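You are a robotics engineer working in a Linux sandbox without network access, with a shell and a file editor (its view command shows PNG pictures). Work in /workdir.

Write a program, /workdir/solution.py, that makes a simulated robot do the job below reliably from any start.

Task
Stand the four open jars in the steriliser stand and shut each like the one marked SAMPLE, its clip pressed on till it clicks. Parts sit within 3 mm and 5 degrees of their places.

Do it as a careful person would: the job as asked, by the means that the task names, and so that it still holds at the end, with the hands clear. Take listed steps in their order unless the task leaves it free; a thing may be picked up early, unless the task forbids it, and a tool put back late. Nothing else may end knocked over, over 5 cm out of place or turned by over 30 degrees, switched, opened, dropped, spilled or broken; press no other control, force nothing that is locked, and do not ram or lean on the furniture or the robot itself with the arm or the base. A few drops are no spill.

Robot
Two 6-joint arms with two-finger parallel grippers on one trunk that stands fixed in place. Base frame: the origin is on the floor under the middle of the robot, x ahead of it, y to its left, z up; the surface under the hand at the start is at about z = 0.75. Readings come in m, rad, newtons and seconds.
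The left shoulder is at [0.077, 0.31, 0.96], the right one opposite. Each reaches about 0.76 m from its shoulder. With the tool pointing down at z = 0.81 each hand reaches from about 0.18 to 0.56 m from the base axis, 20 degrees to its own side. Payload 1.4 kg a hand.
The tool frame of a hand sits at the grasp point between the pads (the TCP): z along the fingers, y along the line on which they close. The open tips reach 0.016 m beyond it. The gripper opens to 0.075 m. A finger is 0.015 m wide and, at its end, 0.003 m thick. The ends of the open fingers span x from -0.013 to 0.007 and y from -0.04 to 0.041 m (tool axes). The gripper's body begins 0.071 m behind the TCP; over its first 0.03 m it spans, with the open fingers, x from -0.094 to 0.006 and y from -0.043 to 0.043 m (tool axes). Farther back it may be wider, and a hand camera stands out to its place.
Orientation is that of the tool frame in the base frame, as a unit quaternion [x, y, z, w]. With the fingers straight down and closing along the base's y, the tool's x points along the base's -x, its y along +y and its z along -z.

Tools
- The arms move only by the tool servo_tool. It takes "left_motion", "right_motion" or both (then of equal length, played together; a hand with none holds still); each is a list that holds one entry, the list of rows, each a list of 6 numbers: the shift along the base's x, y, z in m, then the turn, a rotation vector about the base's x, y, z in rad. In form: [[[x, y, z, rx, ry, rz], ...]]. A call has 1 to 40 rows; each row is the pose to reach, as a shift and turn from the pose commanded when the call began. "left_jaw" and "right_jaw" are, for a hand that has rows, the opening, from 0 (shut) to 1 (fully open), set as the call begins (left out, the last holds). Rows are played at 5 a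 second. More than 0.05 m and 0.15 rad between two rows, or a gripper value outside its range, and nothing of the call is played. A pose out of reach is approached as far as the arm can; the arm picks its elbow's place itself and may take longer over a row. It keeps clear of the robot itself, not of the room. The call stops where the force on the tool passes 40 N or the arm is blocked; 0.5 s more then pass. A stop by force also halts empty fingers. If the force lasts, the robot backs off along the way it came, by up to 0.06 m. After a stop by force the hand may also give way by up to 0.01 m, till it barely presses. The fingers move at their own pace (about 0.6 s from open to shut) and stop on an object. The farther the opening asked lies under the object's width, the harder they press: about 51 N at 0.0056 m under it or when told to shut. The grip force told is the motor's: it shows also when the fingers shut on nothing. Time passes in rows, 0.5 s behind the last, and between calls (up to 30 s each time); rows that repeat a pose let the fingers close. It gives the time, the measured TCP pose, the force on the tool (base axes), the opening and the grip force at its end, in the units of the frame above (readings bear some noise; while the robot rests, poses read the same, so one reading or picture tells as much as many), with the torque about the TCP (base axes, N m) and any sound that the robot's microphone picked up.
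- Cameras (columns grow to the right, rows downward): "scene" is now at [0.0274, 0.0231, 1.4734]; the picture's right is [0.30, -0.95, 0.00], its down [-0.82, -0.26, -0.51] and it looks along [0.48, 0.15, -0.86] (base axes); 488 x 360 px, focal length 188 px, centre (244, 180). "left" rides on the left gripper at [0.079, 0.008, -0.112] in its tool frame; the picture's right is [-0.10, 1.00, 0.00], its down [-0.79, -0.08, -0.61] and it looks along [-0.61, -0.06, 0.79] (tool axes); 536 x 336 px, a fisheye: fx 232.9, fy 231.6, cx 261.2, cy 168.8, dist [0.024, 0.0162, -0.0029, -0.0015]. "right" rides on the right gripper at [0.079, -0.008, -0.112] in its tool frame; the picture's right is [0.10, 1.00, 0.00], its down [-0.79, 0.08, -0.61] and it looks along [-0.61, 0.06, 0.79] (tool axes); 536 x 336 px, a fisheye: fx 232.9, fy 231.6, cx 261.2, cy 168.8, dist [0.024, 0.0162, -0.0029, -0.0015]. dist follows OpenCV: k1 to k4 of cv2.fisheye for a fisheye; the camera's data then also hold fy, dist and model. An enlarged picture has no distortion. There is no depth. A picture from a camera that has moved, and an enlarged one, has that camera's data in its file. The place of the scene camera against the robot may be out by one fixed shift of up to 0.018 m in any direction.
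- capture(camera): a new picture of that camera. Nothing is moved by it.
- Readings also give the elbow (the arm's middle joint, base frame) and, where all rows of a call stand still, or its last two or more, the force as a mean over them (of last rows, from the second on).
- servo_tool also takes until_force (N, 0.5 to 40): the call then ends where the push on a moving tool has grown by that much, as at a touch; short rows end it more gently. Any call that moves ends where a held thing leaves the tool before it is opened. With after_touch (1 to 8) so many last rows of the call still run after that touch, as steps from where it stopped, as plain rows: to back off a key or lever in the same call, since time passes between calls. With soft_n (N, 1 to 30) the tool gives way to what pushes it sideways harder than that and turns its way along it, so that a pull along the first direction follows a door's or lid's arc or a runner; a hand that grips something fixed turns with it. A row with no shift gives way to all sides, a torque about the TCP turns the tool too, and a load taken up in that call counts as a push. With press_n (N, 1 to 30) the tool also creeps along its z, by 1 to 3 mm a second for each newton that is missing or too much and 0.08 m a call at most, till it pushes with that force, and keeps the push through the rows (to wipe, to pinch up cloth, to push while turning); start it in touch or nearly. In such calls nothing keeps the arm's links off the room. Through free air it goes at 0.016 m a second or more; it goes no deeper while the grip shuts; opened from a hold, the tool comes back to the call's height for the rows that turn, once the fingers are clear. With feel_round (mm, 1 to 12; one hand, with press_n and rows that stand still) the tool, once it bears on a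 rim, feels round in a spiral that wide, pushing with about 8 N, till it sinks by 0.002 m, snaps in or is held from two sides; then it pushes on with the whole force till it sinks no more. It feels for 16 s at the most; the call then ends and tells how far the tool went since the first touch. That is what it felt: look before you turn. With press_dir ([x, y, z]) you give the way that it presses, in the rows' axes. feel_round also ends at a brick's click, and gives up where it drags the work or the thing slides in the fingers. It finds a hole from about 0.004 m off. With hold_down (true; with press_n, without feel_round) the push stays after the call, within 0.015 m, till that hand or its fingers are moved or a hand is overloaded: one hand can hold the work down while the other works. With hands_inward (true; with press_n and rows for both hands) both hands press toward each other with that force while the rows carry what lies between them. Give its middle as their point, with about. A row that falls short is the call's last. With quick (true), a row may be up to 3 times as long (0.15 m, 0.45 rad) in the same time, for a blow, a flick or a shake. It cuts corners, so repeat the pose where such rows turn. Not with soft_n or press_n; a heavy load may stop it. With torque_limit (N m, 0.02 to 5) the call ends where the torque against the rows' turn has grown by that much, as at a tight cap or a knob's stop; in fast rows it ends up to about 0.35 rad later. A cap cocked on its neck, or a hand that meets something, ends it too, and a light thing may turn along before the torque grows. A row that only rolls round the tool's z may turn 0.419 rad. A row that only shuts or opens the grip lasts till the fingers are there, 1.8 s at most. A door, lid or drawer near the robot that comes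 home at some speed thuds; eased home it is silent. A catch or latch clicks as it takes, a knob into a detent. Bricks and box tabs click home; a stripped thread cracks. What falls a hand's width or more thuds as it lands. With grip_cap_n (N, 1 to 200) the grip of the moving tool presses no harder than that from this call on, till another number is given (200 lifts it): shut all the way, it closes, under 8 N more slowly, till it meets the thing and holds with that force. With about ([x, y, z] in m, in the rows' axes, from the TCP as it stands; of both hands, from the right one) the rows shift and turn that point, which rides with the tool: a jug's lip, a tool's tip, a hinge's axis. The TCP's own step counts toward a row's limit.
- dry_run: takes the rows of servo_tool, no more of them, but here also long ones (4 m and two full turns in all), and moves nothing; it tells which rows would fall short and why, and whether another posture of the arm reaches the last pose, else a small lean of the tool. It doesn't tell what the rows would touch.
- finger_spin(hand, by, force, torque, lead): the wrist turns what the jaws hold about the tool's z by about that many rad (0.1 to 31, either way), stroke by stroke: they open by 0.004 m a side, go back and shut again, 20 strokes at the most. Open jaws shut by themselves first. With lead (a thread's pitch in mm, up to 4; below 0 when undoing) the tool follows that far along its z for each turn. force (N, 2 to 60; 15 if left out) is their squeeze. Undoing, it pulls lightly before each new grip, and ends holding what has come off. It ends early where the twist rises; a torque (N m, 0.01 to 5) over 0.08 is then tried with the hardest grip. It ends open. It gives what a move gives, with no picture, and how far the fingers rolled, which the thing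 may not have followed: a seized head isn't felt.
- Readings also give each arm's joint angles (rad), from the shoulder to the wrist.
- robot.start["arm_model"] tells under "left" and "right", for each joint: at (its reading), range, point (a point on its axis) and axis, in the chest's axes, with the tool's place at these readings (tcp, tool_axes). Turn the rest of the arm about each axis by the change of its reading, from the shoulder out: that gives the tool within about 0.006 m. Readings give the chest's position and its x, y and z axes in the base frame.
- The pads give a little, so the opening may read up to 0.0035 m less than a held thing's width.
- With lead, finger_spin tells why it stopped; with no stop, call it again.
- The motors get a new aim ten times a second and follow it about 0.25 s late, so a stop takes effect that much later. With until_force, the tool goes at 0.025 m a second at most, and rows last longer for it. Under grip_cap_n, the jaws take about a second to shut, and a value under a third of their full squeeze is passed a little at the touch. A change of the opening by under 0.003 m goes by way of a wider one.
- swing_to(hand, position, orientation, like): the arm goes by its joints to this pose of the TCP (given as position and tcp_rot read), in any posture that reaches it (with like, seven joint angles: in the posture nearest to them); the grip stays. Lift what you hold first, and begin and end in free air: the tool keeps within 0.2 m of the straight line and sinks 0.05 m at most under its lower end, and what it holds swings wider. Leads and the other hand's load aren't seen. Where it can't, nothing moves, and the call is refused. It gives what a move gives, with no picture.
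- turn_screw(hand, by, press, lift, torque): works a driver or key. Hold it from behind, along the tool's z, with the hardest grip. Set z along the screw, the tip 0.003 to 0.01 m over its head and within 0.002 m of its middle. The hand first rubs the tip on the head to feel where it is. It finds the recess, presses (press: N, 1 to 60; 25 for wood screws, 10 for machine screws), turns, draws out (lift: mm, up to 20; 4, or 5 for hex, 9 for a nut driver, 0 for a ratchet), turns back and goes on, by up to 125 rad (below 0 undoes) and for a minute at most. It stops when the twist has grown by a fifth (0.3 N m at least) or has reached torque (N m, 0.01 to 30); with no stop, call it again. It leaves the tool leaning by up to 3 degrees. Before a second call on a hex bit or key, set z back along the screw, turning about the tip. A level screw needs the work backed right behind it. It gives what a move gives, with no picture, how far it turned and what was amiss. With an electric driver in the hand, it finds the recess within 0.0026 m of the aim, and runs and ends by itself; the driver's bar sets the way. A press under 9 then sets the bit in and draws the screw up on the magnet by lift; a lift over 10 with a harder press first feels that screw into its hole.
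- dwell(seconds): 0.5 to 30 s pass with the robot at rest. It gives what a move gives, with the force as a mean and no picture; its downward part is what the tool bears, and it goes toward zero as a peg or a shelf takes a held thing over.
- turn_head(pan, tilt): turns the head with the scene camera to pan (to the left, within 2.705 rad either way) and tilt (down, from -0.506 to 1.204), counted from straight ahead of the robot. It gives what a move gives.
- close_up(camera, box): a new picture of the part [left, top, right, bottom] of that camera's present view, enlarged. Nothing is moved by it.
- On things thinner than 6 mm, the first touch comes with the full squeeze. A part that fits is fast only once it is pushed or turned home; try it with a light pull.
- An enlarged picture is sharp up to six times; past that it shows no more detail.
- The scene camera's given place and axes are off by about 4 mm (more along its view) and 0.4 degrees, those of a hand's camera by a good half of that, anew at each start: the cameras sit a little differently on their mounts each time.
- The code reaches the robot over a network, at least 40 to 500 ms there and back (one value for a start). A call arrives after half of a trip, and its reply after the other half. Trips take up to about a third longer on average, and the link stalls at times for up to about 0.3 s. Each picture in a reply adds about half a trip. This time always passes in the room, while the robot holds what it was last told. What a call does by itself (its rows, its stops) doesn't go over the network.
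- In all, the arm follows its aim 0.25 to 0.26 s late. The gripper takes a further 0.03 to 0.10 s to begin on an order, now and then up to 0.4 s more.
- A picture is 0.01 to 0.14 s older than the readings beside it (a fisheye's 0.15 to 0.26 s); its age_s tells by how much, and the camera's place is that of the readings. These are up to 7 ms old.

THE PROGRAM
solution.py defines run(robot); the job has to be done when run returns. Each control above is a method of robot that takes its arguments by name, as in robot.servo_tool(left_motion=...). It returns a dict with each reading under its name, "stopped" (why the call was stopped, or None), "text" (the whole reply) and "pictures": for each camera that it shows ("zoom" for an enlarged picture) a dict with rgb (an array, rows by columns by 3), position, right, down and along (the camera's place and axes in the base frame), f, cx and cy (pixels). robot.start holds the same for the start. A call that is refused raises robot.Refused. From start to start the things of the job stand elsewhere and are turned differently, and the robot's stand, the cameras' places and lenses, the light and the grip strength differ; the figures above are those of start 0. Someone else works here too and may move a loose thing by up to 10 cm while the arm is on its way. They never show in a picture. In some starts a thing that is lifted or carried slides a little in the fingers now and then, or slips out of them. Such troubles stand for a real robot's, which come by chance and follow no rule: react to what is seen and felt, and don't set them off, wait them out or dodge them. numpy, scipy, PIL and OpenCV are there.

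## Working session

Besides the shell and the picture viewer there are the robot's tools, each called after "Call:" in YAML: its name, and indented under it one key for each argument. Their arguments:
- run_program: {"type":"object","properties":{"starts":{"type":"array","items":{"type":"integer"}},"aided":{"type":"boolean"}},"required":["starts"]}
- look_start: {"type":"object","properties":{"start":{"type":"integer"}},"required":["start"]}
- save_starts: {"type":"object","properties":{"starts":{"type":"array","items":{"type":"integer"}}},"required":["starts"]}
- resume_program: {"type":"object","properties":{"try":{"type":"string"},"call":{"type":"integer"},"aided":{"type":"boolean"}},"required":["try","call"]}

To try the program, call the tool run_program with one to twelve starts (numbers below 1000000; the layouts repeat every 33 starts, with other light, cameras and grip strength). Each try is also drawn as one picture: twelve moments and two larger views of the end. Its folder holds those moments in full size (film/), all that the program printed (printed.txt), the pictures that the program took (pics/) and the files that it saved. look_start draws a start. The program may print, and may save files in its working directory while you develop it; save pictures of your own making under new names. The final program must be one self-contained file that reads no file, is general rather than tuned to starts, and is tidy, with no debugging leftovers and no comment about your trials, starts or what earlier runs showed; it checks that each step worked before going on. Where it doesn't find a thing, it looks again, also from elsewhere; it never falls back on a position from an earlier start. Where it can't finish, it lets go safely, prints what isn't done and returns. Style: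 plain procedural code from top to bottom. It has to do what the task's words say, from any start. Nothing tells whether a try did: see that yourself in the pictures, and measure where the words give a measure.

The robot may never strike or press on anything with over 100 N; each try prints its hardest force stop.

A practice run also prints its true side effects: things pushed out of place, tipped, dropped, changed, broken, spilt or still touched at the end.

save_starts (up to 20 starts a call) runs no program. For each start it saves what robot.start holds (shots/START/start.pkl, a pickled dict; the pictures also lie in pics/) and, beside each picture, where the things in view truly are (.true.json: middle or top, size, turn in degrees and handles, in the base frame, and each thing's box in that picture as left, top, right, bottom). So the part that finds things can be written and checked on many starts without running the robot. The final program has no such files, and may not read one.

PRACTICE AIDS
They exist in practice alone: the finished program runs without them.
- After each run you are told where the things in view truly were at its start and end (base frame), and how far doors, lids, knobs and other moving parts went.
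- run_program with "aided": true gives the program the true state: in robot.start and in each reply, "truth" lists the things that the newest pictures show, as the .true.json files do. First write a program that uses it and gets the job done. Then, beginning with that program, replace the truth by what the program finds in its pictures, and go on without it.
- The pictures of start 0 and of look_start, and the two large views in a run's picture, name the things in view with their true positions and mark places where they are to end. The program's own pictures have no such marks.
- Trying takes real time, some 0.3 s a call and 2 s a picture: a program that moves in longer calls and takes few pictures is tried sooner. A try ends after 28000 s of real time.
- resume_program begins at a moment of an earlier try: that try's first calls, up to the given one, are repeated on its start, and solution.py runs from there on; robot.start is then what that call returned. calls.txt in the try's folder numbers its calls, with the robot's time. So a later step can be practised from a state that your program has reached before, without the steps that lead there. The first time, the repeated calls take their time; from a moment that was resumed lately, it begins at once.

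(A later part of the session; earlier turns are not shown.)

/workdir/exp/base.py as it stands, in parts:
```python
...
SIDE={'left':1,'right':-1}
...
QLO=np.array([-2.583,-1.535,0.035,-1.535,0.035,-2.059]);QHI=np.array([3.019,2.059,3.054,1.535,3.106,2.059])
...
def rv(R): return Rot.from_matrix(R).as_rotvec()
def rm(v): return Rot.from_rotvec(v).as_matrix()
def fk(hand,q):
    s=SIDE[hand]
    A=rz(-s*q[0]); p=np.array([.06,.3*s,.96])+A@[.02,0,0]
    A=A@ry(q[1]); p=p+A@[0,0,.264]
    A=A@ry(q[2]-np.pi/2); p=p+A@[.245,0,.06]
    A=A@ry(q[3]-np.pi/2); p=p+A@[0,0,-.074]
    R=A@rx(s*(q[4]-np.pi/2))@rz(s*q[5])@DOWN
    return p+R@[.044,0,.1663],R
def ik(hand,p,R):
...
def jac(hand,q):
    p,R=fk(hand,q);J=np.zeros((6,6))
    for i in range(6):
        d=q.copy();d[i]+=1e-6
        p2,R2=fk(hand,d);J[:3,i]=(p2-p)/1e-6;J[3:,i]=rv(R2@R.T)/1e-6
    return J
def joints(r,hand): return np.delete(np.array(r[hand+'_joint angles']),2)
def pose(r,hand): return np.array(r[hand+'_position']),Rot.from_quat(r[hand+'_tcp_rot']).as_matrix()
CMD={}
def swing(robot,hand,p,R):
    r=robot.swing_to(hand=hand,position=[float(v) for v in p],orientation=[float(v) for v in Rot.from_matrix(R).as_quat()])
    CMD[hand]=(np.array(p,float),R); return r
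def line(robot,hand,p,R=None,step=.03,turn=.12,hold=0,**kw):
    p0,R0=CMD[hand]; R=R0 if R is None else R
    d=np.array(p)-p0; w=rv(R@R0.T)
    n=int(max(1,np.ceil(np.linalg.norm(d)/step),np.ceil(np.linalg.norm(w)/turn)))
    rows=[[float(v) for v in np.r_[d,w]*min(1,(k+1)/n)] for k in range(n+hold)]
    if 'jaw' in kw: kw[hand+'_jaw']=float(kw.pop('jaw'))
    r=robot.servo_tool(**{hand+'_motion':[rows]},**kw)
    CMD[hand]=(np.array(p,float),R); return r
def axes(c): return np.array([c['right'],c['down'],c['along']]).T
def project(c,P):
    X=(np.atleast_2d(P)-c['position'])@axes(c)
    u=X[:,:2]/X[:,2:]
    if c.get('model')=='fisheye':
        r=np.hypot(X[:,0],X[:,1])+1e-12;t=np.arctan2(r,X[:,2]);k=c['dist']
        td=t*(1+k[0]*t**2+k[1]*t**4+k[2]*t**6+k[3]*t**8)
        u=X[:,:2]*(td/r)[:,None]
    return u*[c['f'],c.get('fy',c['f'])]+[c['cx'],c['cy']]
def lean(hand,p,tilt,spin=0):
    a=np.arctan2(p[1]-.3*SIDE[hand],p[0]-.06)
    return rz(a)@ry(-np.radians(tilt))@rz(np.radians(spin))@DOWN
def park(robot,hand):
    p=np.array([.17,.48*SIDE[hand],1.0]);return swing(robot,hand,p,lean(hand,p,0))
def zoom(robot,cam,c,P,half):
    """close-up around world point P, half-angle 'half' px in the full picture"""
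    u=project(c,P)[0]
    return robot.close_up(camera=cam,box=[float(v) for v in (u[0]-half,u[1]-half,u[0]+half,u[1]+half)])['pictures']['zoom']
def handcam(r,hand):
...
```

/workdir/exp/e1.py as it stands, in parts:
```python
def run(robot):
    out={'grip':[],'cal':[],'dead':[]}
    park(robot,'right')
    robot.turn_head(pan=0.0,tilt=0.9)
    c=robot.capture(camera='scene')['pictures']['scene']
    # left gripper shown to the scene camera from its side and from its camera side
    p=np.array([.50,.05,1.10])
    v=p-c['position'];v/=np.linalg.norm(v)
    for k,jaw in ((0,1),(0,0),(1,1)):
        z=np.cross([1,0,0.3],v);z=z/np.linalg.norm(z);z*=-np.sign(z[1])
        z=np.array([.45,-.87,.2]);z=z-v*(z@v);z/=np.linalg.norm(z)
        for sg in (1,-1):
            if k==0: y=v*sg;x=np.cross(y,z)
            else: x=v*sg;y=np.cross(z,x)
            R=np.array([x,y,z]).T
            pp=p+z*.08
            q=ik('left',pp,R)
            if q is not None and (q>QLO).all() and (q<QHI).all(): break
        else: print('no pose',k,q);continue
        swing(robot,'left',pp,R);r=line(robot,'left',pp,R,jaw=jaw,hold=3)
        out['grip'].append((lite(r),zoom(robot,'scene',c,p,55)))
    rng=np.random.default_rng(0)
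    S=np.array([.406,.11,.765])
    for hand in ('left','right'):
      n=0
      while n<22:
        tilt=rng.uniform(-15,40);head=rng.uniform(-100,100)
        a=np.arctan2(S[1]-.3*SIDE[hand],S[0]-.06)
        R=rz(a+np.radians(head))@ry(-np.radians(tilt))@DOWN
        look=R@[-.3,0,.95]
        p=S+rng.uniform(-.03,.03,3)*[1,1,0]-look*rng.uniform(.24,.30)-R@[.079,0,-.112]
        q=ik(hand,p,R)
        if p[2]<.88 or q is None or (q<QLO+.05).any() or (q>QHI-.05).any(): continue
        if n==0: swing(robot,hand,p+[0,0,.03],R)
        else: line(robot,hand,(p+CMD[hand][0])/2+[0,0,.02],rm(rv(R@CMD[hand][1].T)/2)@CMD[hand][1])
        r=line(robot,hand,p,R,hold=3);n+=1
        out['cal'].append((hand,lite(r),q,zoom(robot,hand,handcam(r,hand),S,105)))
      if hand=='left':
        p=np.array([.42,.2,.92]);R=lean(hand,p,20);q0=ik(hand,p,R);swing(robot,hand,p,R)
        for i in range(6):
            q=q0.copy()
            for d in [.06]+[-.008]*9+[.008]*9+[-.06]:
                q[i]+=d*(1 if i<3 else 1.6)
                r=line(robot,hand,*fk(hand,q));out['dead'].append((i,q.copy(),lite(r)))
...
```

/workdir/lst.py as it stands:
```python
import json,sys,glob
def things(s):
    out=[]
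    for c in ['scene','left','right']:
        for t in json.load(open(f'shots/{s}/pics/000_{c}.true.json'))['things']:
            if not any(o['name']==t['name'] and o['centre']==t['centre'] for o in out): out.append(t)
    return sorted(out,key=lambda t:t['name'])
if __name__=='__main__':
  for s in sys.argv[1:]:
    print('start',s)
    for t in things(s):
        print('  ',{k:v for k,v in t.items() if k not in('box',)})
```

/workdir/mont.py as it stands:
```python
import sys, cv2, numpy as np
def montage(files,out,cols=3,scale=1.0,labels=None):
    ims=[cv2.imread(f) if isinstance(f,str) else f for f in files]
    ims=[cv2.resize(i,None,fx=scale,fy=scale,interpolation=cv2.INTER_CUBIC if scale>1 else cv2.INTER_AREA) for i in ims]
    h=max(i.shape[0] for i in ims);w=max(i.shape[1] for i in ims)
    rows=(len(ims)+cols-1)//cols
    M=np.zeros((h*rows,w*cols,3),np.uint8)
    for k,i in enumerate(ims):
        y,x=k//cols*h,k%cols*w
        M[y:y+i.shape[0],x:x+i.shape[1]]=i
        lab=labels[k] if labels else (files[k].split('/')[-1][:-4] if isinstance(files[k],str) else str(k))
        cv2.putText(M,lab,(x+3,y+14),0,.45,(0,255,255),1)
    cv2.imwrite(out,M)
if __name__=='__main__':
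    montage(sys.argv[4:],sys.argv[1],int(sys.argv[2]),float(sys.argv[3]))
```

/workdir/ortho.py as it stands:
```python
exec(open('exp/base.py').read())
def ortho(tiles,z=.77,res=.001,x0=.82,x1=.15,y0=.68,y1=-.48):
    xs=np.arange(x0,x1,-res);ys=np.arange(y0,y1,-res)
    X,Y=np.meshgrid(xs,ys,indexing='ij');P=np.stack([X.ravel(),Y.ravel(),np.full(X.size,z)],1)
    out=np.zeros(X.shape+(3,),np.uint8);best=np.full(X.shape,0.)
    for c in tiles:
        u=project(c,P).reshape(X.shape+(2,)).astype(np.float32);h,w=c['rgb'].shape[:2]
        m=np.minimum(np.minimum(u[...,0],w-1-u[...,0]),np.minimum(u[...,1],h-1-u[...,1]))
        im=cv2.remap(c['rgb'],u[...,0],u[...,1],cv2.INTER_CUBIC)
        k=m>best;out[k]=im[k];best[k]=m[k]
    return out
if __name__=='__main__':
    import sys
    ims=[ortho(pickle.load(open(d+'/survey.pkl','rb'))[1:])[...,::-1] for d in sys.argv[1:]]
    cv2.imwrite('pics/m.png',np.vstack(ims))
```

View /workdir/pics/m.png

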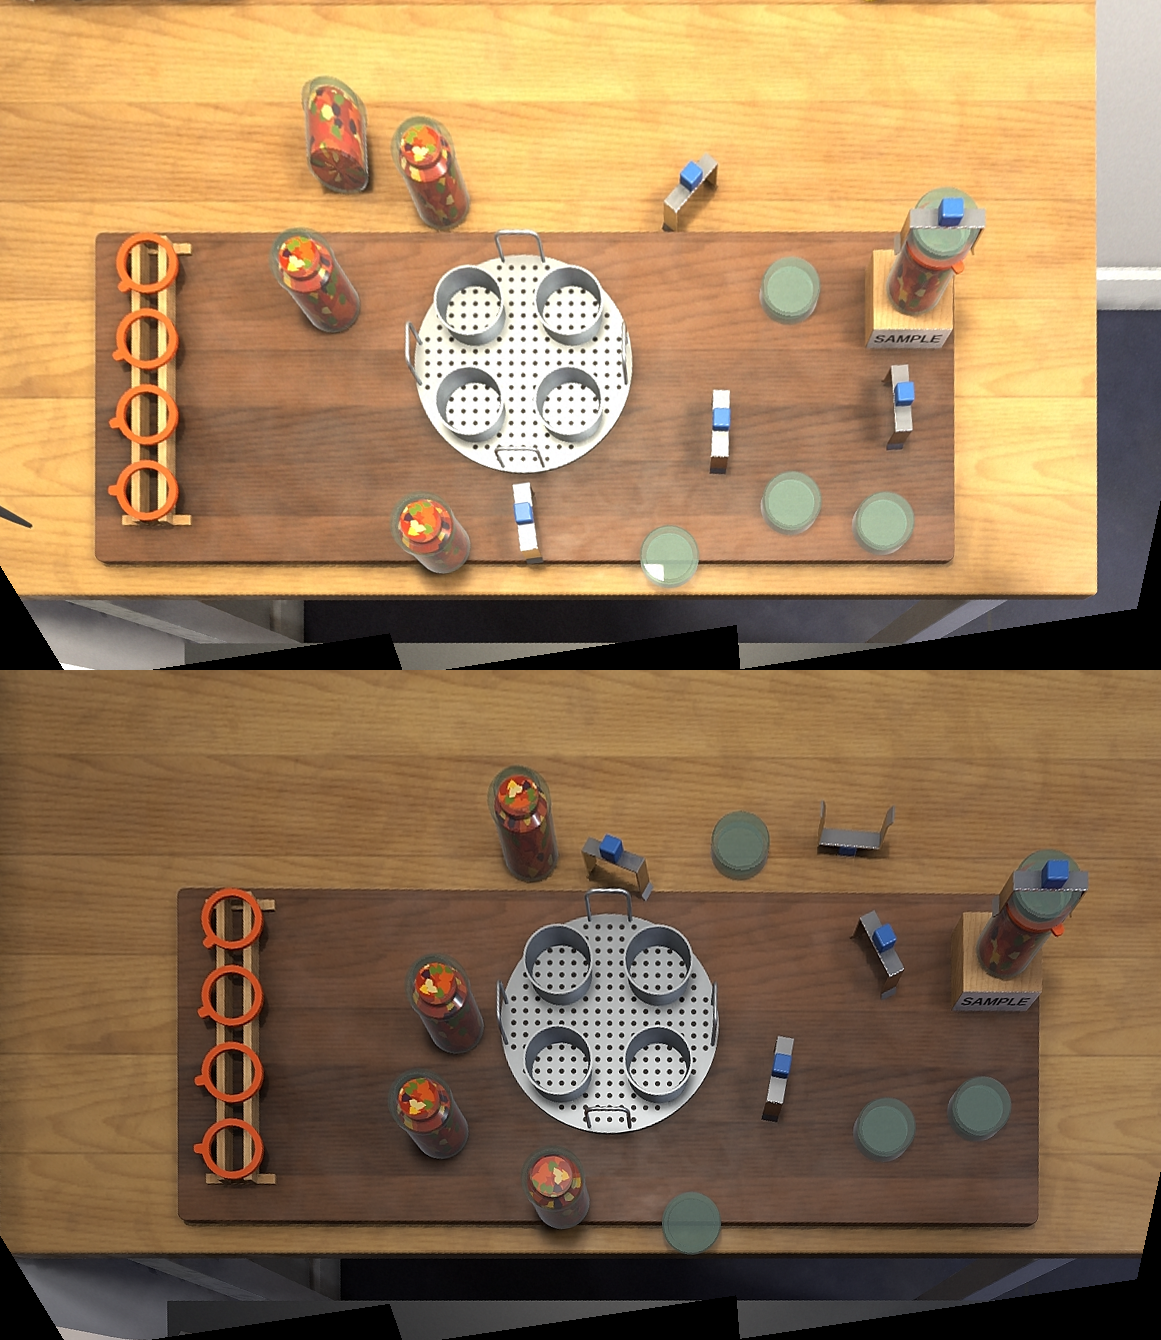

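```bash
cd /workdir; cat >> exp/base.py <<'E'
def play(robot,hand,poses,**kw):
    if 'jaw' in kw: kw[hand+'_jaw']=float(kw.pop('jaw'))
    for k in range(0,len(poses),40):
        p0,R0=CMD[hand];part=poses[k:k+40]
        rows=[[float(v) for v in np.r_[p-p0,rv(R@R0.T)]] for p,R in part]
        r=robot.servo_tool(**{hand+'_motion':[rows]},**kw);CMD[hand]=part[-1]
    return r
def jmove(robot,hand,q,hold=0,**kw):
    q0=ik(hand,*CMD[hand]);n=int(np.ceil(np.abs(q-q0).sum()/.07))+1
    return play(robot,hand,[fk(hand,q0+(q-q0)*min(1,(k+1)/n)) for k in range(n+hold)],**kw)
E
python3 - <<'E'
s=open('exp/e1.py').read()
s=s.replace("swing(robot,'left',pp,R);r=line","jmove(robot,'left',q);r=line").replace("    park(robot,'right')\n","    park(robot,'right');park(robot,'left')\n")
s=s.replace("if n==0: swing(robot,hand,p+[0,0,.03],R)\n        else: line(robot,hand,(p+CMD[hand][0])/2+[0,0,.02],rm(rv(R@CMD[hand][1].T)/2)@CMD[hand][1])\n        r=line(robot,hand,p,R,hold=3);n+=1","r=jmove(robot,hand,q,hold=3);n+=1")
s=s.replace("if p[2]<.88","if p[2]<.89").replace("swing(robot,hand,p,R)\n        for","jmove(robot,hand,q0)\n        for").replace("      park(robot,hand)\n","      p=np.array([.17,.48*SIDE[hand],1.0]);jmove(robot,hand,ik(hand,p,lean(hand,p,0)))\n")
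open('exp/e1.py','w').write(s)
E
cat exp/base.py exp/e1.py > solution.py
```

```text
(no output)
```

Call:
run_program:
  starts: [3]

```text
start 3: the program crashed; ended at 50 s after 18 calls; force stops 0; side effects: none; picture: runs/008_start3/film.png
truly, at the start (base frame, m): steriliser stand middle [0.406, 0.11, 0.783], turned -90.0 degrees; ratatouille jar middle [0.337, 0.285, 0.799], turned -94.0 degrees; orange rubber ring middle [0.274, 0.474, 0.777], turned 90.0 degrees; glass jar lid middle [0.342, -0.177, 0.769], turned -173.0 degrees; ratatouille jar middle [0.241, 0.288, 0.799], turned -6.0 degrees; orange rubber ring middle [0.348, 0.475, 0.777], turned 105.0 degrees; glass jar lid middle [0.249, -0.093, 0.769], turned 110.0 degrees; ratatouille jar middle [0.578, 0.218, 0.787], turned -115.0 degrees; orange rubber ring middle [0.422, 0.475, 0.777], turned 120.0 degrees; glass jar lid middle [0.581, -0.105, 0.757], turned 142.0 degrees; ratatouille jar middle [0.222, 0.121, 0.799], turned 28.0 degrees; orange rubber ring middle [0.496, 0.475, 0.777], turned 135.0 degrees; glass jar lid middle [0.578, -0.206, 0.757], turned 180.0 degrees; steel spring clip middle [0.497, -0.071, 0.783], turned 119.0 degrees; steel spring clip middle [0.423, -0.138, 0.783], turned 82.0 degrees; steel spring clip middle [0.591, -0.013, 0.771], turned 121.0 degrees
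truly, at the end (base frame, m): steriliser stand middle [0.406, 0.11, 0.783], turned -90.0 degrees; ratatouille jar middle [0.337, 0.285, 0.799], turned -94.0 degrees; orange rubber ring middle [0.274, 0.474, 0.777], turned 90.0 degrees; glass jar lid middle [0.342, -0.177, 0.769], turned -173.0 degrees; ratatouille jar middle [0.241, 0.288, 0.799], turned -6.0 degrees; orange rubber ring middle [0.348, 0.475, 0.777], turned 105.0 degrees; glass jar lid middle [0.249, -0.093, 0.769], turned 110.0 degrees; ratatouille jar middle [0.578, 0.218, 0.787], turned -115.0 degrees; orange rubber ring middle [0.422, 0.475, 0.777], turned 120.0 degrees; glass jar lid middle [0.581, -0.105, 0.757], turned 142.0 degrees; ratatouille jar middle [0.222, 0.121, 0.799], turned 28.0 degrees; orange rubber ring middle [0.496, 0.475, 0.777], turned 135.0 degrees; glass jar lid middle [0.578, -0.206, 0.757], turned 180.0 degrees; steel spring clip middle [0.497, -0.071, 0.783], turned 119.0 degrees; steel spring clip middle [0.423, -0.138, 0.783], turned 82.0 degrees; steel spring clip middle [0.591, -0.013, 0.771], turned 121.0 degrees
Traceback (most recent call last):
  File "solution.py", line 120, in run
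    out['cal'].append((hand,lite(r),q,zoom(robot,hand,handcam(r,hand),S,105)))
                                      ~~~~^^^^^^^^^^^^^^^^^^^^^^^^^^^^^^^^^^
  File "solution.py", line 70, in zoom
    return robot.close_up(camera=cam,box=[float(v) for v in (u[0]-half,u[1]-half,u[0]+half,u[1]+half)])['pictures']['zoom']
           ~~~~~~~~~~~~~~^^^^^^^^^^^^^^^^^^^^^^^^^^^^^^^^^^^^^^^^^^^^^^^^^^^^^^^^^^^^^^^^^^^^^^^^^^^^^^
Refused: -24.1578629103425 is not a number from 0 to 336
```

```bash
cd /workdir; D=$(ls -d runs/*|tail -1); ls $D/pics | wc -l; python3 mont.py pics/m.png 3 1.2 $D/pics/00[2-7]_zoom.png
```

```text
14[ WARN:0@0.007] global loadsave.cpp:275 findDecoder imread_('runs/008_start3/pics/00[2-7]_zoom.png'): can't open/read file: check file path/integrity
Traceback (most recent call last):
  File "/workdir/mont.py", line 15, in <module>
    montage(sys.argv[4:],sys.argv[1],int(sys.argv[2]),float(sys.argv[3]))
    ~~~~~~~^^^^^^^^^^^^^^^^^^^^^^^^^^^^^^^^^^^^^^^^^^^^^^^^^^^^^^^^^^^^^^
  File "/workdir/mont.py", line 4, in montage
    ims=[cv2.resize(i,None,fx=scale,fy=scale,interpolation=cv2.INTER_CUBIC if scale>1 else cv2.INTER_AREA) for i in ims]
         ~~~~~~~~~~^^^^^^^^^^^^^^^^^^^^^^^^^^^^^^^^^^^^^^^^^^^^^^^^^^^^^^^^^^^^^^^^^^^^^^^^^^^^^^^^^^^^^^^
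cv2.error: OpenCV(4.12.0) /io/opencv/modules/imgproc/src/resize.cpp:4208: error: (-215:Assertion failed) !ssize.empty() in function 'resize'
```

```bash
cd /workdir; D=$(ls -d runs/*|tail -1); ls $D/pics; cat $D/calls.txt; python3 mont.py pics/m.png 3 1.2 $D/pics/*_zoom.png
python3 - <<'E'
s=open('exp/base.py').read()
s=s.replace("    u=project(c,P)[0]\n","    u=project(c,P)[0];w,h=(488,360) if cam=='scene' else (536,336);u=np.clip(u,[half,half],[w-half,h-half])\n")
open('exp/base.py','w').write(s)
s=open('exp/e1.py').read()
s=s.replace("for k,jaw in ((0,1),(0,0),(1,1)):","for k,jaw in ():").replace("look=R@[-.3,0,.95]","look=R@[-.45,0,.89]")
open('exp/e1.py','w').write(s)
E
cat exp/base.py exp/e1.py > solution.py
```

```text
000_left.json
000_left.png
000_right.json
000_right.png
000_scene.json
000_scene.png
004_scene.json
004_scene.png
011_zoom.json
011_zoom.png
015_zoom.json
015_zoom.png
019_zoom.json
019_zoom.png
1 1.8 s swing_to
2 2.9 s swing_to
3 4.2 s turn_head
4 4.3 s capture
5 12.9 s servo_tool
6 21.5 s servo_tool
7 25.1 s servo_tool
8 26.5 s servo_tool
9 26.6 s close_up
10 27.5 s servo_tool
11 29.3 s servo_tool
12 29.4 s close_up
13 36.9 s servo_tool
14 38.5 s servo_tool
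15 38.6 s close_up
16 47.2 s servo_tool
17 49.5 s servo_tool
```

View /workdir/pics/m.png

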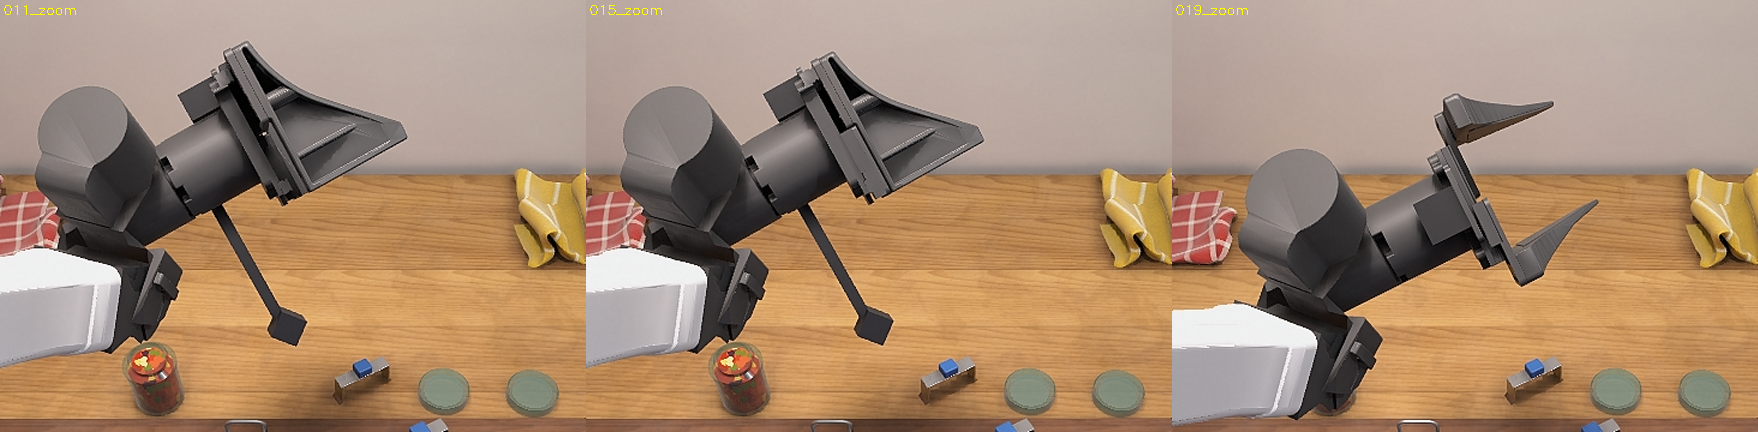

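Call:
run_program:
  starts: [3]

```text
start 3: the program ran to its end; ended at 454 s after 229 calls; force stops 0; side effects: none; picture: runs/009_start3/film.png
truly, at the start (base frame, m): steriliser stand middle [0.406, 0.11, 0.783], turned -90.0 degrees; ratatouille jar middle [0.337, 0.285, 0.799], turned -94.0 degrees; orange rubber ring middle [0.274, 0.474, 0.777], turned 90.0 degrees; glass jar lid middle [0.342, -0.177, 0.769], turned -173.0 degrees; ratatouille jar middle [0.241, 0.288, 0.799], turned -6.0 degrees; orange rubber ring middle [0.348, 0.475, 0.777], turned 105.0 degrees; glass jar lid middle [0.249, -0.093, 0.769], turned 110.0 degrees; ratatouille jar middle [0.578, 0.218, 0.787], turned -115.0 degrees; orange rubber ring middle [0.422, 0.475, 0.777], turned 120.0 degrees; glass jar lid middle [0.581, -0.105, 0.757], turned 142.0 degrees; ratatouille jar middle [0.222, 0.121, 0.799], turned 28.0 degrees; orange rubber ring middle [0.496, 0.475, 0.777], turned 135.0 degrees; glass jar lid middle [0.578, -0.206, 0.757], turned 180.0 degrees; steel spring clip middle [0.497, -0.071, 0.783], turned 119.0 degrees; steel spring clip middle [0.423, -0.138, 0.783], turned 82.0 degrees; steel spring clip middle [0.591, -0.013, 0.771], turned 121.0 degrees
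truly, at the end (base frame, m): steriliser stand middle [0.406, 0.11, 0.783], turned -90.0 degrees; ratatouille jar middle [0.337, 0.285, 0.799], turned -94.0 degrees; orange rubber ring middle [0.274, 0.474, 0.777], turned 90.0 degrees; glass jar lid middle [0.342, -0.177, 0.769], turned -173.0 degrees; ratatouille jar middle [0.241, 0.288, 0.799], turned -6.0 degrees; orange rubber ring middle [0.348, 0.475, 0.777], turned 105.0 degrees; glass jar lid middle [0.249, -0.093, 0.769], turned 110.0 degrees; ratatouille jar middle [0.578, 0.218, 0.787], turned -115.0 degrees; orange rubber ring middle [0.422, 0.475, 0.777], turned 120.0 degrees; glass jar lid middle [0.581, -0.105, 0.757], turned 142.0 degrees; ratatouille jar middle [0.222, 0.121, 0.799], turned 28.0 degrees; orange rubber ring middle [0.496, 0.475, 0.777], turned 135.0 degrees; glass jar lid middle [0.578, -0.206, 0.757], turned 180.0 degrees; steel spring clip middle [0.497, -0.071, 0.783], turned 119.0 degrees; steel spring clip middle [0.423, -0.138, 0.783], turned 82.0 degrees; steel spring clip middle [0.591, -0.013, 0.771], turned 121.0 degrees
```

```bash
cd /workdir; cat > t1.py <<'E'
exec(open('exp/base.py').read())
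import json
from mont import montage
D='runs/008_start3/pics/'
def load(n):
    c=json.load(open(n+'.json'));c['rgb']=cv2.imread(n+'.png');c['position']=np.array(c['position']);return c
c=load(D+'004_scene');p=np.array([.5,.05,1.1]);v=p-c['position'];v/=np.linalg.norm(v)
z=np.array([.45,-.87,.2]);z=z-v*(z@v);z/=np.linalg.norm(z)
ims=[]
for n,k in (('015',0),('019',1)):
    c=load(D+n+'_zoom')
    for sg in (1,-1):
        if k==0: y=v*sg;x=np.cross(y,z)
        else: x=v*sg;y=np.cross(z,x)
        R=np.array([x,y,z]).T;pp=p+z*.08;q=ik('left',pp,R)
        if q is not None and (q>QLO).all() and (q<QHI).all(): break
    A,B=np.meshgrid(np.arange(-.12,.12,.0003),np.arange(-.2,.04,.0003))
    P=pp+A[...,None]*R[:,k]+B[...,None]*R[:,2]
    u=project(c,P.reshape(-1,3)).reshape(A.shape+(2,)).astype(np.float32)
    im=cv2.remap(c['rgb'],u[...,0],u[...,1],cv2.INTER_CUBIC)
    for t in range(-20,13,2):
        X=int((t/100+.12)/.0003);Y=int((t/100+.2)/.0003)
        col=(0,0,255) if t==0 else (0,200,0)
        cv2.line(im,(X,0),(X,800),col,1);cv2.line(im,(0,Y),(800,Y),col,1)
        cv2.putText(im,str(t),(X,30),0,.4,(0,255,255));cv2.putText(im,str(t),(2,Y),0,.4,(0,255,255))
    ims.append(im)
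montage(ims,'pics/m.png',2)
E
python3 t1.py
```

```text
(no output)
```

View /workdir/pics/m.png

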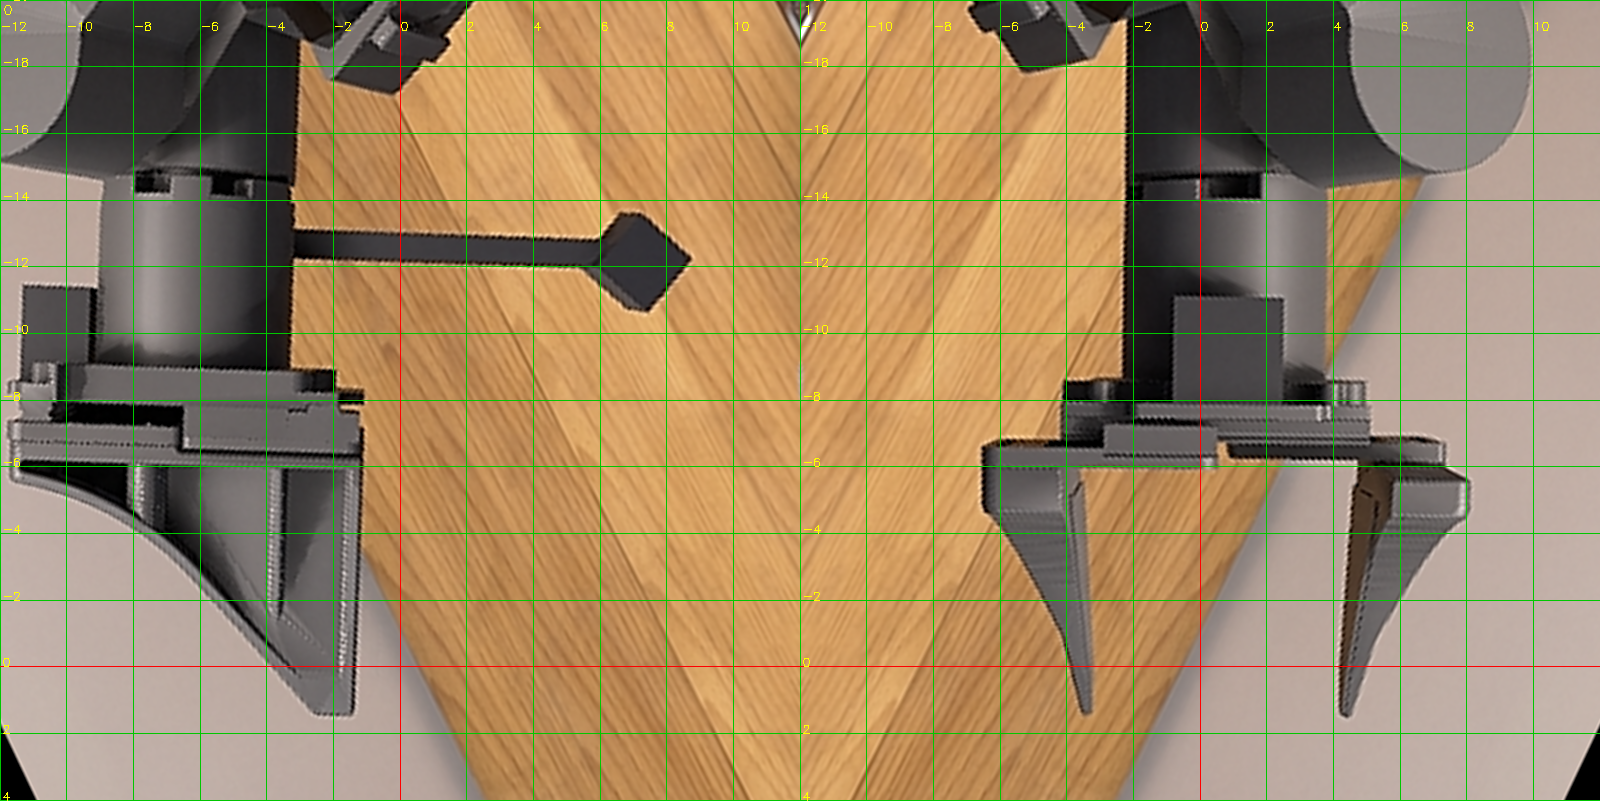

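```bash
cd /workdir
cat > t2.py <<'E'
exec(open('exp/base.py').read())
from mont import montage
o=pickle.load(open('runs/009_start3/e1.pkl','rb'))
def fineq(r,hand):
    q=joints(r,hand);p,R=pose(r,hand);p0,R0=fk(hand,q);J=jac(hand,q)
    A=np.vstack([np.eye(6)/.0004,J[:3]/.0001,J[3:]/.0006]);b=np.r_[np.zeros(6),(p-p0)/.0001,rv(R@R0.T)/.0006]
    return q+np.linalg.lstsq(A,b,rcond=None)[0]
for j in range(6):
    D=[(q,r) for i,q,r in o['dead'] if i==j]
    print('joint',j+1)
    print(' cmd-meas',np.array([q[j]-fineq(r,'left')[j] for q,r in D]).__mul__(1000).round(0).astype(int))
    print(' dmeas   ',np.diff([fineq(r,'left')[j] for q,r in D],prepend=0)[1:].__mul__(1000).round(0).astype(int))
    print(' tau     ',np.array([(jac('left',q).T@np.r_[r['left_contact_force'],r['left_torque']])[j] for q,r in D]).round(1))
for h,r,q,c in o['cal'][::3]: print(h,((q-fineq(r,h))*1000).round(0),(jac(h,q).T@np.r_[r[h+'_contact_force'],r[h+'_torque']]).round(2))
montage([c['rgb'][...,::-1].copy() for h,r,q,c in o['cal'][::6]],'pics/m.png',4,.8)
print([c['f'] for h,r,q,c in o['cal'][::6]])
E
python3 t2.py
```

```text
joint 1
 cmd-meas [ 5 -1 -6 -7 -6 -3 -8 -4 -9 -3  2  3  4  8  6  7  7  7  8 -3]
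 dmeas    [ -1  -3  -8  -8 -11  -3 -12  -3 -14   3   7   7   4  10   7   8   8   7 -49]
 tau      [-0.2 -0.1  0.1  0.5  0.5  0.1  0.6  0.3  0.1  0.5  0.1 -0.4 -0.6 -0.2 -0.4 -0.7 -0.2 -0.2 -0.1  0.1]
joint 2
 cmd-meas [ 23  12   5  -2 -10 -18 -25 -28 -27 -28 -20 -12  -4   3  11  16  20  17  22 -36]
 dmeas    [ 3 -1  0  0  0 -1 -6 -8 -7  0  0  0  1  0  3  4 11  3 -2]
 tau      [-1.2 -0.2 -0.6 -0.3 -0.1  0.2 -0.1 -0.4 -0.1 -0.1  0.  -1.1 -0.8 -0.7 -0.3 -0.3 -0.7 -0.4 -0.7  0.8]
joint 3
 cmd-meas [ 15   7  -1  -8 -15 -21 -22 -21 -20 -16  -8   0   8  10  13  13  14  14   7 -34]
 dmeas    [  0   0  -1  -2  -2  -7  -8  -9 -12   0   0   0   7   4   9   7   8  15 -19]
 tau      [-2.4 -1.4 -1.  -0.1  1.2  1.6  0.6  0.8  0.3  1.2  0.7 -1.5 -1.1 -2.6 -1.9 -2.2 -2.2 -2.6 -2.7  1. ]
joint 4
 cmd-meas [ 46  21   8  -5 -16 -23 -27 -24 -27 -27  -9   2  14  20  23  29  30  30  31 -37]
 dmeas    [ 12  -1   0  -1  -6  -9 -16 -11 -12  -5   2   0   7   9   7  12  13  12 -29]
 tau      [-0.3  0.3  0.   0.6 -0.1 -0.5  0.7  0.1  0.2  0.6 -0.1  0.7 -0.3  0.  -0.  -0.6 -0.7 -0.6 -0.5  0. ]
joint 5
 cmd-meas [ 39  15   2  -9 -19 -20 -24 -22 -27 -22  -9   3  14  25  21  21  21  22  23 -31]
 dmeas    [ 11   0  -2  -2 -12  -9 -15  -7 -18  -1   1   2   2  17  12  13  12  12 -42]
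 tau      [-0.2 -0.1 -0.2 -0.2  0.   0.1  0.1 -0.1 -0.   0.1 -0.  -0.1 -0.1 -0.1 -0.1 -0.1 -0.1 -0.2 -0.   0.1]
joint 6
 cmd-meas [ 24  -1 -10 -15 -18 -19 -19 -18 -20 -16  -2   9  14  18  19  14  13  15  19 -23]
 dmeas    [ 12  -3  -8 -10 -11 -13 -13 -11 -17  -2   2   8   9  12  18  14  10   9 -54]
 tau      [-0.1 -0.1  0.1  0.1  0.1  0.1  0.1  0.1  0.1  0.1  0.  -0.1 -0.1 -0.1 -0.  -0.1 -0.1 -0.1 -0.1  0.1]
left [  2.  16. -13. -29.  -1. -13.] [-0.55  0.95  2.97  2.22  0.24  0.08]
left [  6.  22. -21.  21.  19.   9.] [-0.11  1.36  3.35  2.42  0.07 -0.48]
left [  6.  23. -23.  23.  19.  13.] [-0.02  1.63  3.62  2.68 -0.04 -0.54]
left [ -6.  21. -15.  20. -19.  10.] [ 0.12  1.43  3.27  2.1   0.27 -0.23]
left [  6.  28. -24.  21.  19.  14.] [-0.15  1.69  3.75  2.81  0.15 -0.58]
left [  5. -37.  20. -27. -19.  10.] [-0.38 -0.53 -3.18 -2.78  0.1   0.3 ]
left [ -7. -27.  23. -30. -20. -13.] [ 0.35 -0.72 -2.36 -1.46 -0.14  0.16]
left [ -6. -37.  15. -21. -20.  12.] [-0.54 -0.86 -3.21 -2.51  0.11  0.18]
right [ -6. -45.  25. -29. -12.  17.] [ 0.07 -1.82 -4.24 -4.21  0.07 -0.77]
right [-10. -27.  -4. -12. -18. -15.] [ 0.42 -1.11 -3.61 -3.22 -0.08 -0.15]
right [ -6.  30. -28.  17. -13. -10.] [ 0.21  2.18  3.43  3.08 -0.07  0.54]
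right [  8.  26. -14.  16.  13.  16.] [-0.77  2.05  3.53  3.19  0.2  -0.23]
right [  0.  11. -20.  22.  15.  16.] [-0.06  1.78  2.71  2.14  0.01 -0.44]
right [ 8. 21. -6. 18. 16. 15.] [-0.19  1.53  2.82  2.87  0.07 -0.44]
right [ -9. -37.   9. -20. -16. -16.] [-0.09 -1.54 -4.13 -3.68  0.1  -0.31]
[475.4, 478.6, 475.2, 479.3, 499.6, 494.7, 481.6, 482.3]
```

View /workdir/pics/m.png

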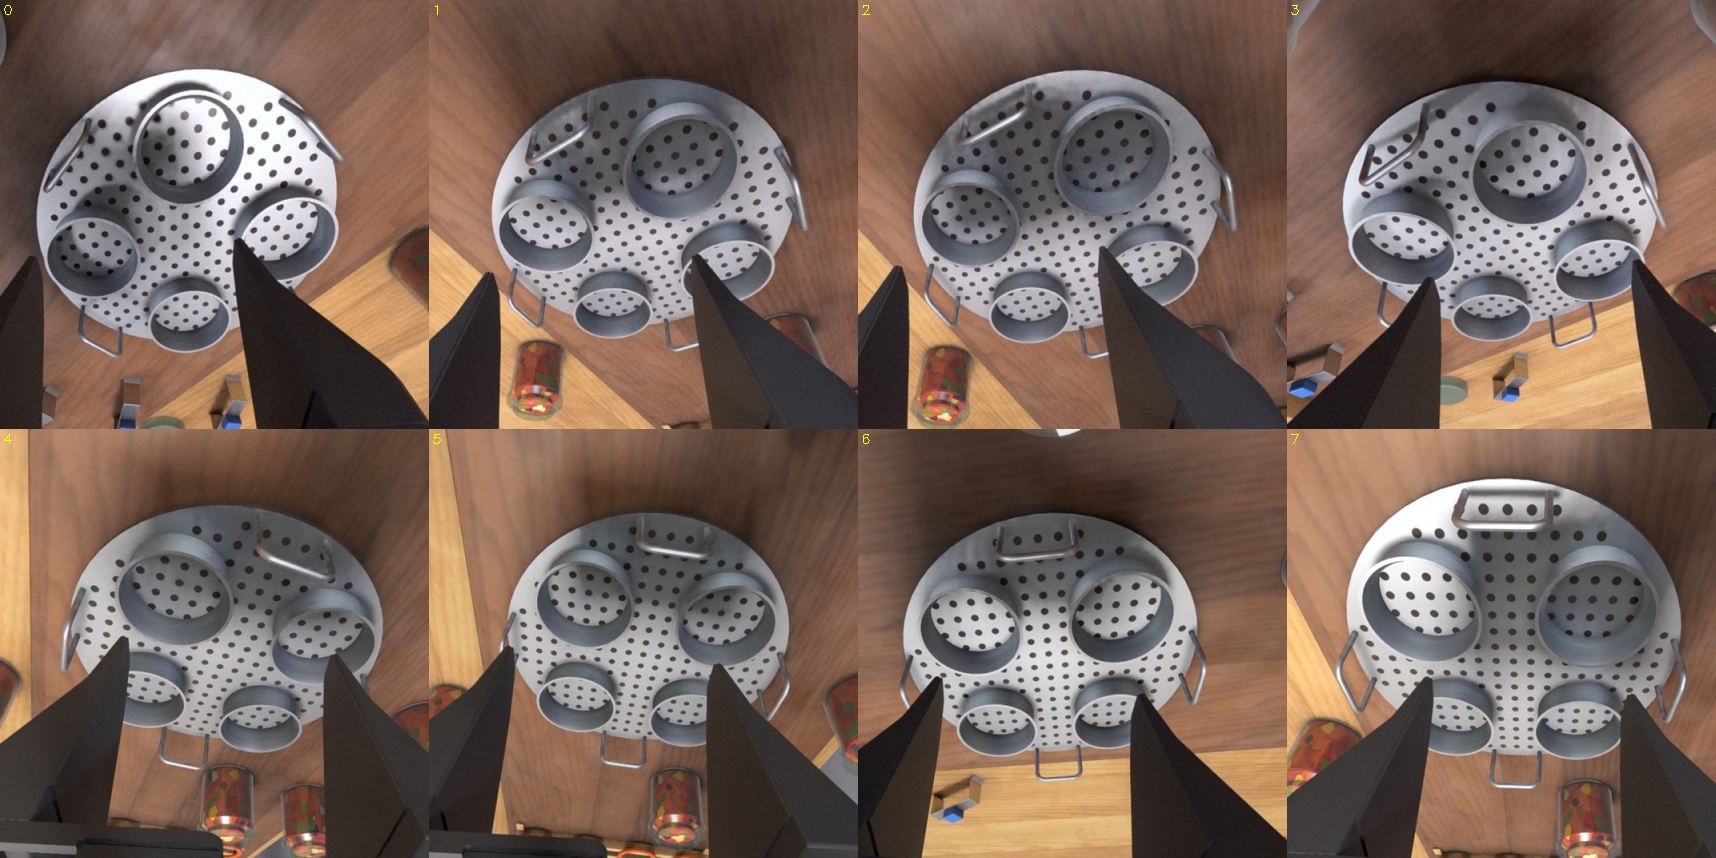

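```bash
cd /workdir; cat > t3.py <<'E'
exec(open('exp/base.py').read())
from mont import montage
from scipy.spatial import cKDTree
def dots(c):
    g=cv2.GaussianBlur(c['rgb'].astype(np.float32).mean(2),(0,0),.7)
    k=cv2.getStructuringElement(cv2.MORPH_ELLIPSE,(19,19))
    bg=cv2.morphologyEx(g,cv2.MORPH_CLOSE,k);d=1-g/(bg+1)
    n,lab,st,cen=cv2.connectedComponentsWithStats((d>.3).astype(np.uint8))
    out=[]
    for i in range(1,n):
        x,y,w,h,a=st[i]
        if a<10 or a>220 or a<.6*w*h or w>2.5*h or h>2.5*w: continue
        m=(lab[y:y+h,x:x+w]==i)*(d[y:y+h,x:x+w]-.25).clip(0,.25)
        Y,X=np.mgrid[y:y+h,x:x+w];out.append([(X*m).sum()/m.sum(),(Y*m).sum()/m.sum()])
    return np.array(out)+.5
def onplane(c,u,z):
    d=np.c_[(u-[c['cx'],c['cy']])/c['f'],np.ones(len(u))]@axes(c).T
    return c['position']+d*((z-c['position'][2])/d[:,2])[:,None]
def lattice(c,u,S,pitch):
    P=onplane(c,u,.765)[:,:2]
    T=cKDTree(P);i0=T.query(S[:2])[1]
    near=np.linalg.norm(P-P[i0],axis=1)
    D=np.array([P[j]-P[i] for i in np.where(near<.04)[0] for j in T.query(P[i],5)[1][1:]])
    D=D[abs(np.linalg.norm(D,axis=1)/pitch-1)<.25]
    ex=np.median([d*np.sign(d[0]) for d in D if abs(d[0])>abs(d[1])],0);ey=np.median([d*np.sign(d[1]) for d in D if abs(d[0])<abs(d[1])],0)
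    G=(P-P[i0])@np.linalg.inv([ex,ey])
    for rad in (.03,.045,.06,.08,.13,.13):
        ok=(near<rad)&(np.abs(G-G.round()).max(1)<(.25 if rad<.05 else .1))
        H=cv2.findHomography(u[ok],G[ok].round())[0]
        G=cv2.perspectiveTransform(u[None],H)[0]
    return G.round()[ok],u[ok]
def pnp(c,X,u):
    K=np.array([[c['f'],0,c['cx']],[0,c['f'],c['cy']],[0,0,1]]);A=axes(c)
    ok,r,t=cv2.solvePnP(X,u,K,None,rv(A.T).reshape(3,1),(-A.T@c['position']).reshape(3,1),True)
    A=rm(r.ravel()).T;d=dict(c,position=-A@t.ravel(),right=A[:,0],down=A[:,1],along=A[:,2])
    return d,np.sqrt(((project(d,X)-u)**2).sum(1).mean())
def rect(c,S,z,half=.125,res=.0005):
    a=np.arange(half,-half,-res);X,Y=np.meshgrid(S[0]+a,S[1]+a,indexing='ij')
    u=(project(c,np.c_[X.ravel(),Y.ravel(),np.full(X.size,z)])-.5).reshape(X.shape+(2,)).astype(np.float32)
    return cv2.remap(c['rgb'],u[...,0],u[...,1],cv2.INTER_LINEAR)
if __name__=='__main__':
  o=pickle.load(open('runs/009_start3/e1.pkl','rb'))
  S=np.array([.406,.11,.765]);pitch=.012;ims=[];res=[]
  for h,r,q,c in o['cal']:
    u=dots(c);G,u=lattice(c,u,S,pitch)
    X=np.c_[G*pitch+S[:2],np.full(len(G),.765)]
    d,e=pnp(c,X,u)
    # plate centre from outline
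    im=rect(d,S,.765,.15).astype(float);m=((im[...,0]-im[...,2])/(im.sum(2)+1)<.04)&(im.sum(2)>200)
    gx=np.hypot(*np.gradient(cv2.GaussianBlur((im[...,0]-im[...,2])/(im.sum(2)+1),(0,0),1.5)))
    t=np.linspace(0,6.283,200);best=max((np.minimum(gx[(300-(i*pitch/2+R*np.cos(t))/.0005).round().astype(int).clip(0,599),(300-(j*pitch/2+R*np.sin(t))/.0005).round().astype(int).clip(0,599)],.02).mean(),i,j,R) for i in range(-7,8) for j in range(-7,8) for R in np.arange(.1,.116,.0005))
    d['position']=d['position']-[best[1]*pitch/2,best[2]*pitch/2,0]
    print(h,len(G),round(e,2),best[1:3],round(best[3],4),(d['position']-c['position'])*1000,np.degrees(rv(axes(d)@axes(c).T)).round(2)) if len(res)%3==0 else 0
    res.append((h,r,q,c,d,e,G*pitch-[best[1]*pitch/2,best[2]*pitch/2],u))
  pickle.dump(res,open('pics/cal.pkl','wb'))
  montage([np.median([rect(x[4],S,z,res=.0004) for x in res],0).astype(np.uint8)[...,::-1].copy() for z in (.765,.787,.803)],'pics/m.png',3)
E
python3 t3.py
```

```text
left 146 0.45 (0, 0) 0.11 [-1.7102  0.9805 -1.5703] [ 1.29 -1.63 -1.18]
left 144 0.43 (-2, 0) 0.11 [-4.0298 -2.7413 -5.2397] [ 0.76 -1.95 -1.25]
left 137 0.48 (-2, 0) 0.1095 [-3.6876 -3.2059 -5.6921] [ 0.79 -1.98 -1.28]
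left 145 0.39 (0, 0) 0.1095 [-3.5247 -0.5308 -3.9892] [ 1.03 -1.97 -1.76]
left 143 0.39 (-2, 0) 0.11 [-4.0518 -3.3148 -5.1873] [ 0.81 -1.94 -1.25]
left 151 0.49 (0, 0) 0.1095 [-3.7927 -0.3313 -6.0362] [ 1.42 -1.59 -1.35]
left 133 0.38 (0, 0) 0.1095 [-1.9093  0.6649 -2.373 ] [ 1.6  -1.46 -0.99]
left 141 0.52 (0, 0) 0.1095 [-5.4423 -1.3838 -6.373 ] [ 1.23 -1.81 -1.84]
right 129 0.54 (0, 0) 0.1095 [-5.5155  3.0821  0.5182] [-0.11 -2.57 -0.25]
right 134 0.48 (0, 0) 0.1095 [-7.8444  3.3038 -2.2628] [ 0.14 -2.45 -0.42]
right 137 0.3 (0, 0) 0.1095 [-7.4427  2.8683  0.7418] [ 0.21 -2.66 -0.51]
right 151 0.38 (0, 0) 0.11 [-8.4262  4.1008 -4.9685] [ 0.57 -2.32 -0.68]
right 135 0.39 (0, -2) 0.1095 [-10.8396   6.8931  -6.2397] [ 0.78 -2.33 -0.44]
right 147 0.54 (0, 0) 0.1095 [-8.6605  4.9148 -6.7581] [ 0.68 -2.32 -0.68]
right 145 0.4 (0, 0) 0.11 [-7.5766  3.6618 -1.3409] [ 0.07 -2.5  -0.4 ]
```

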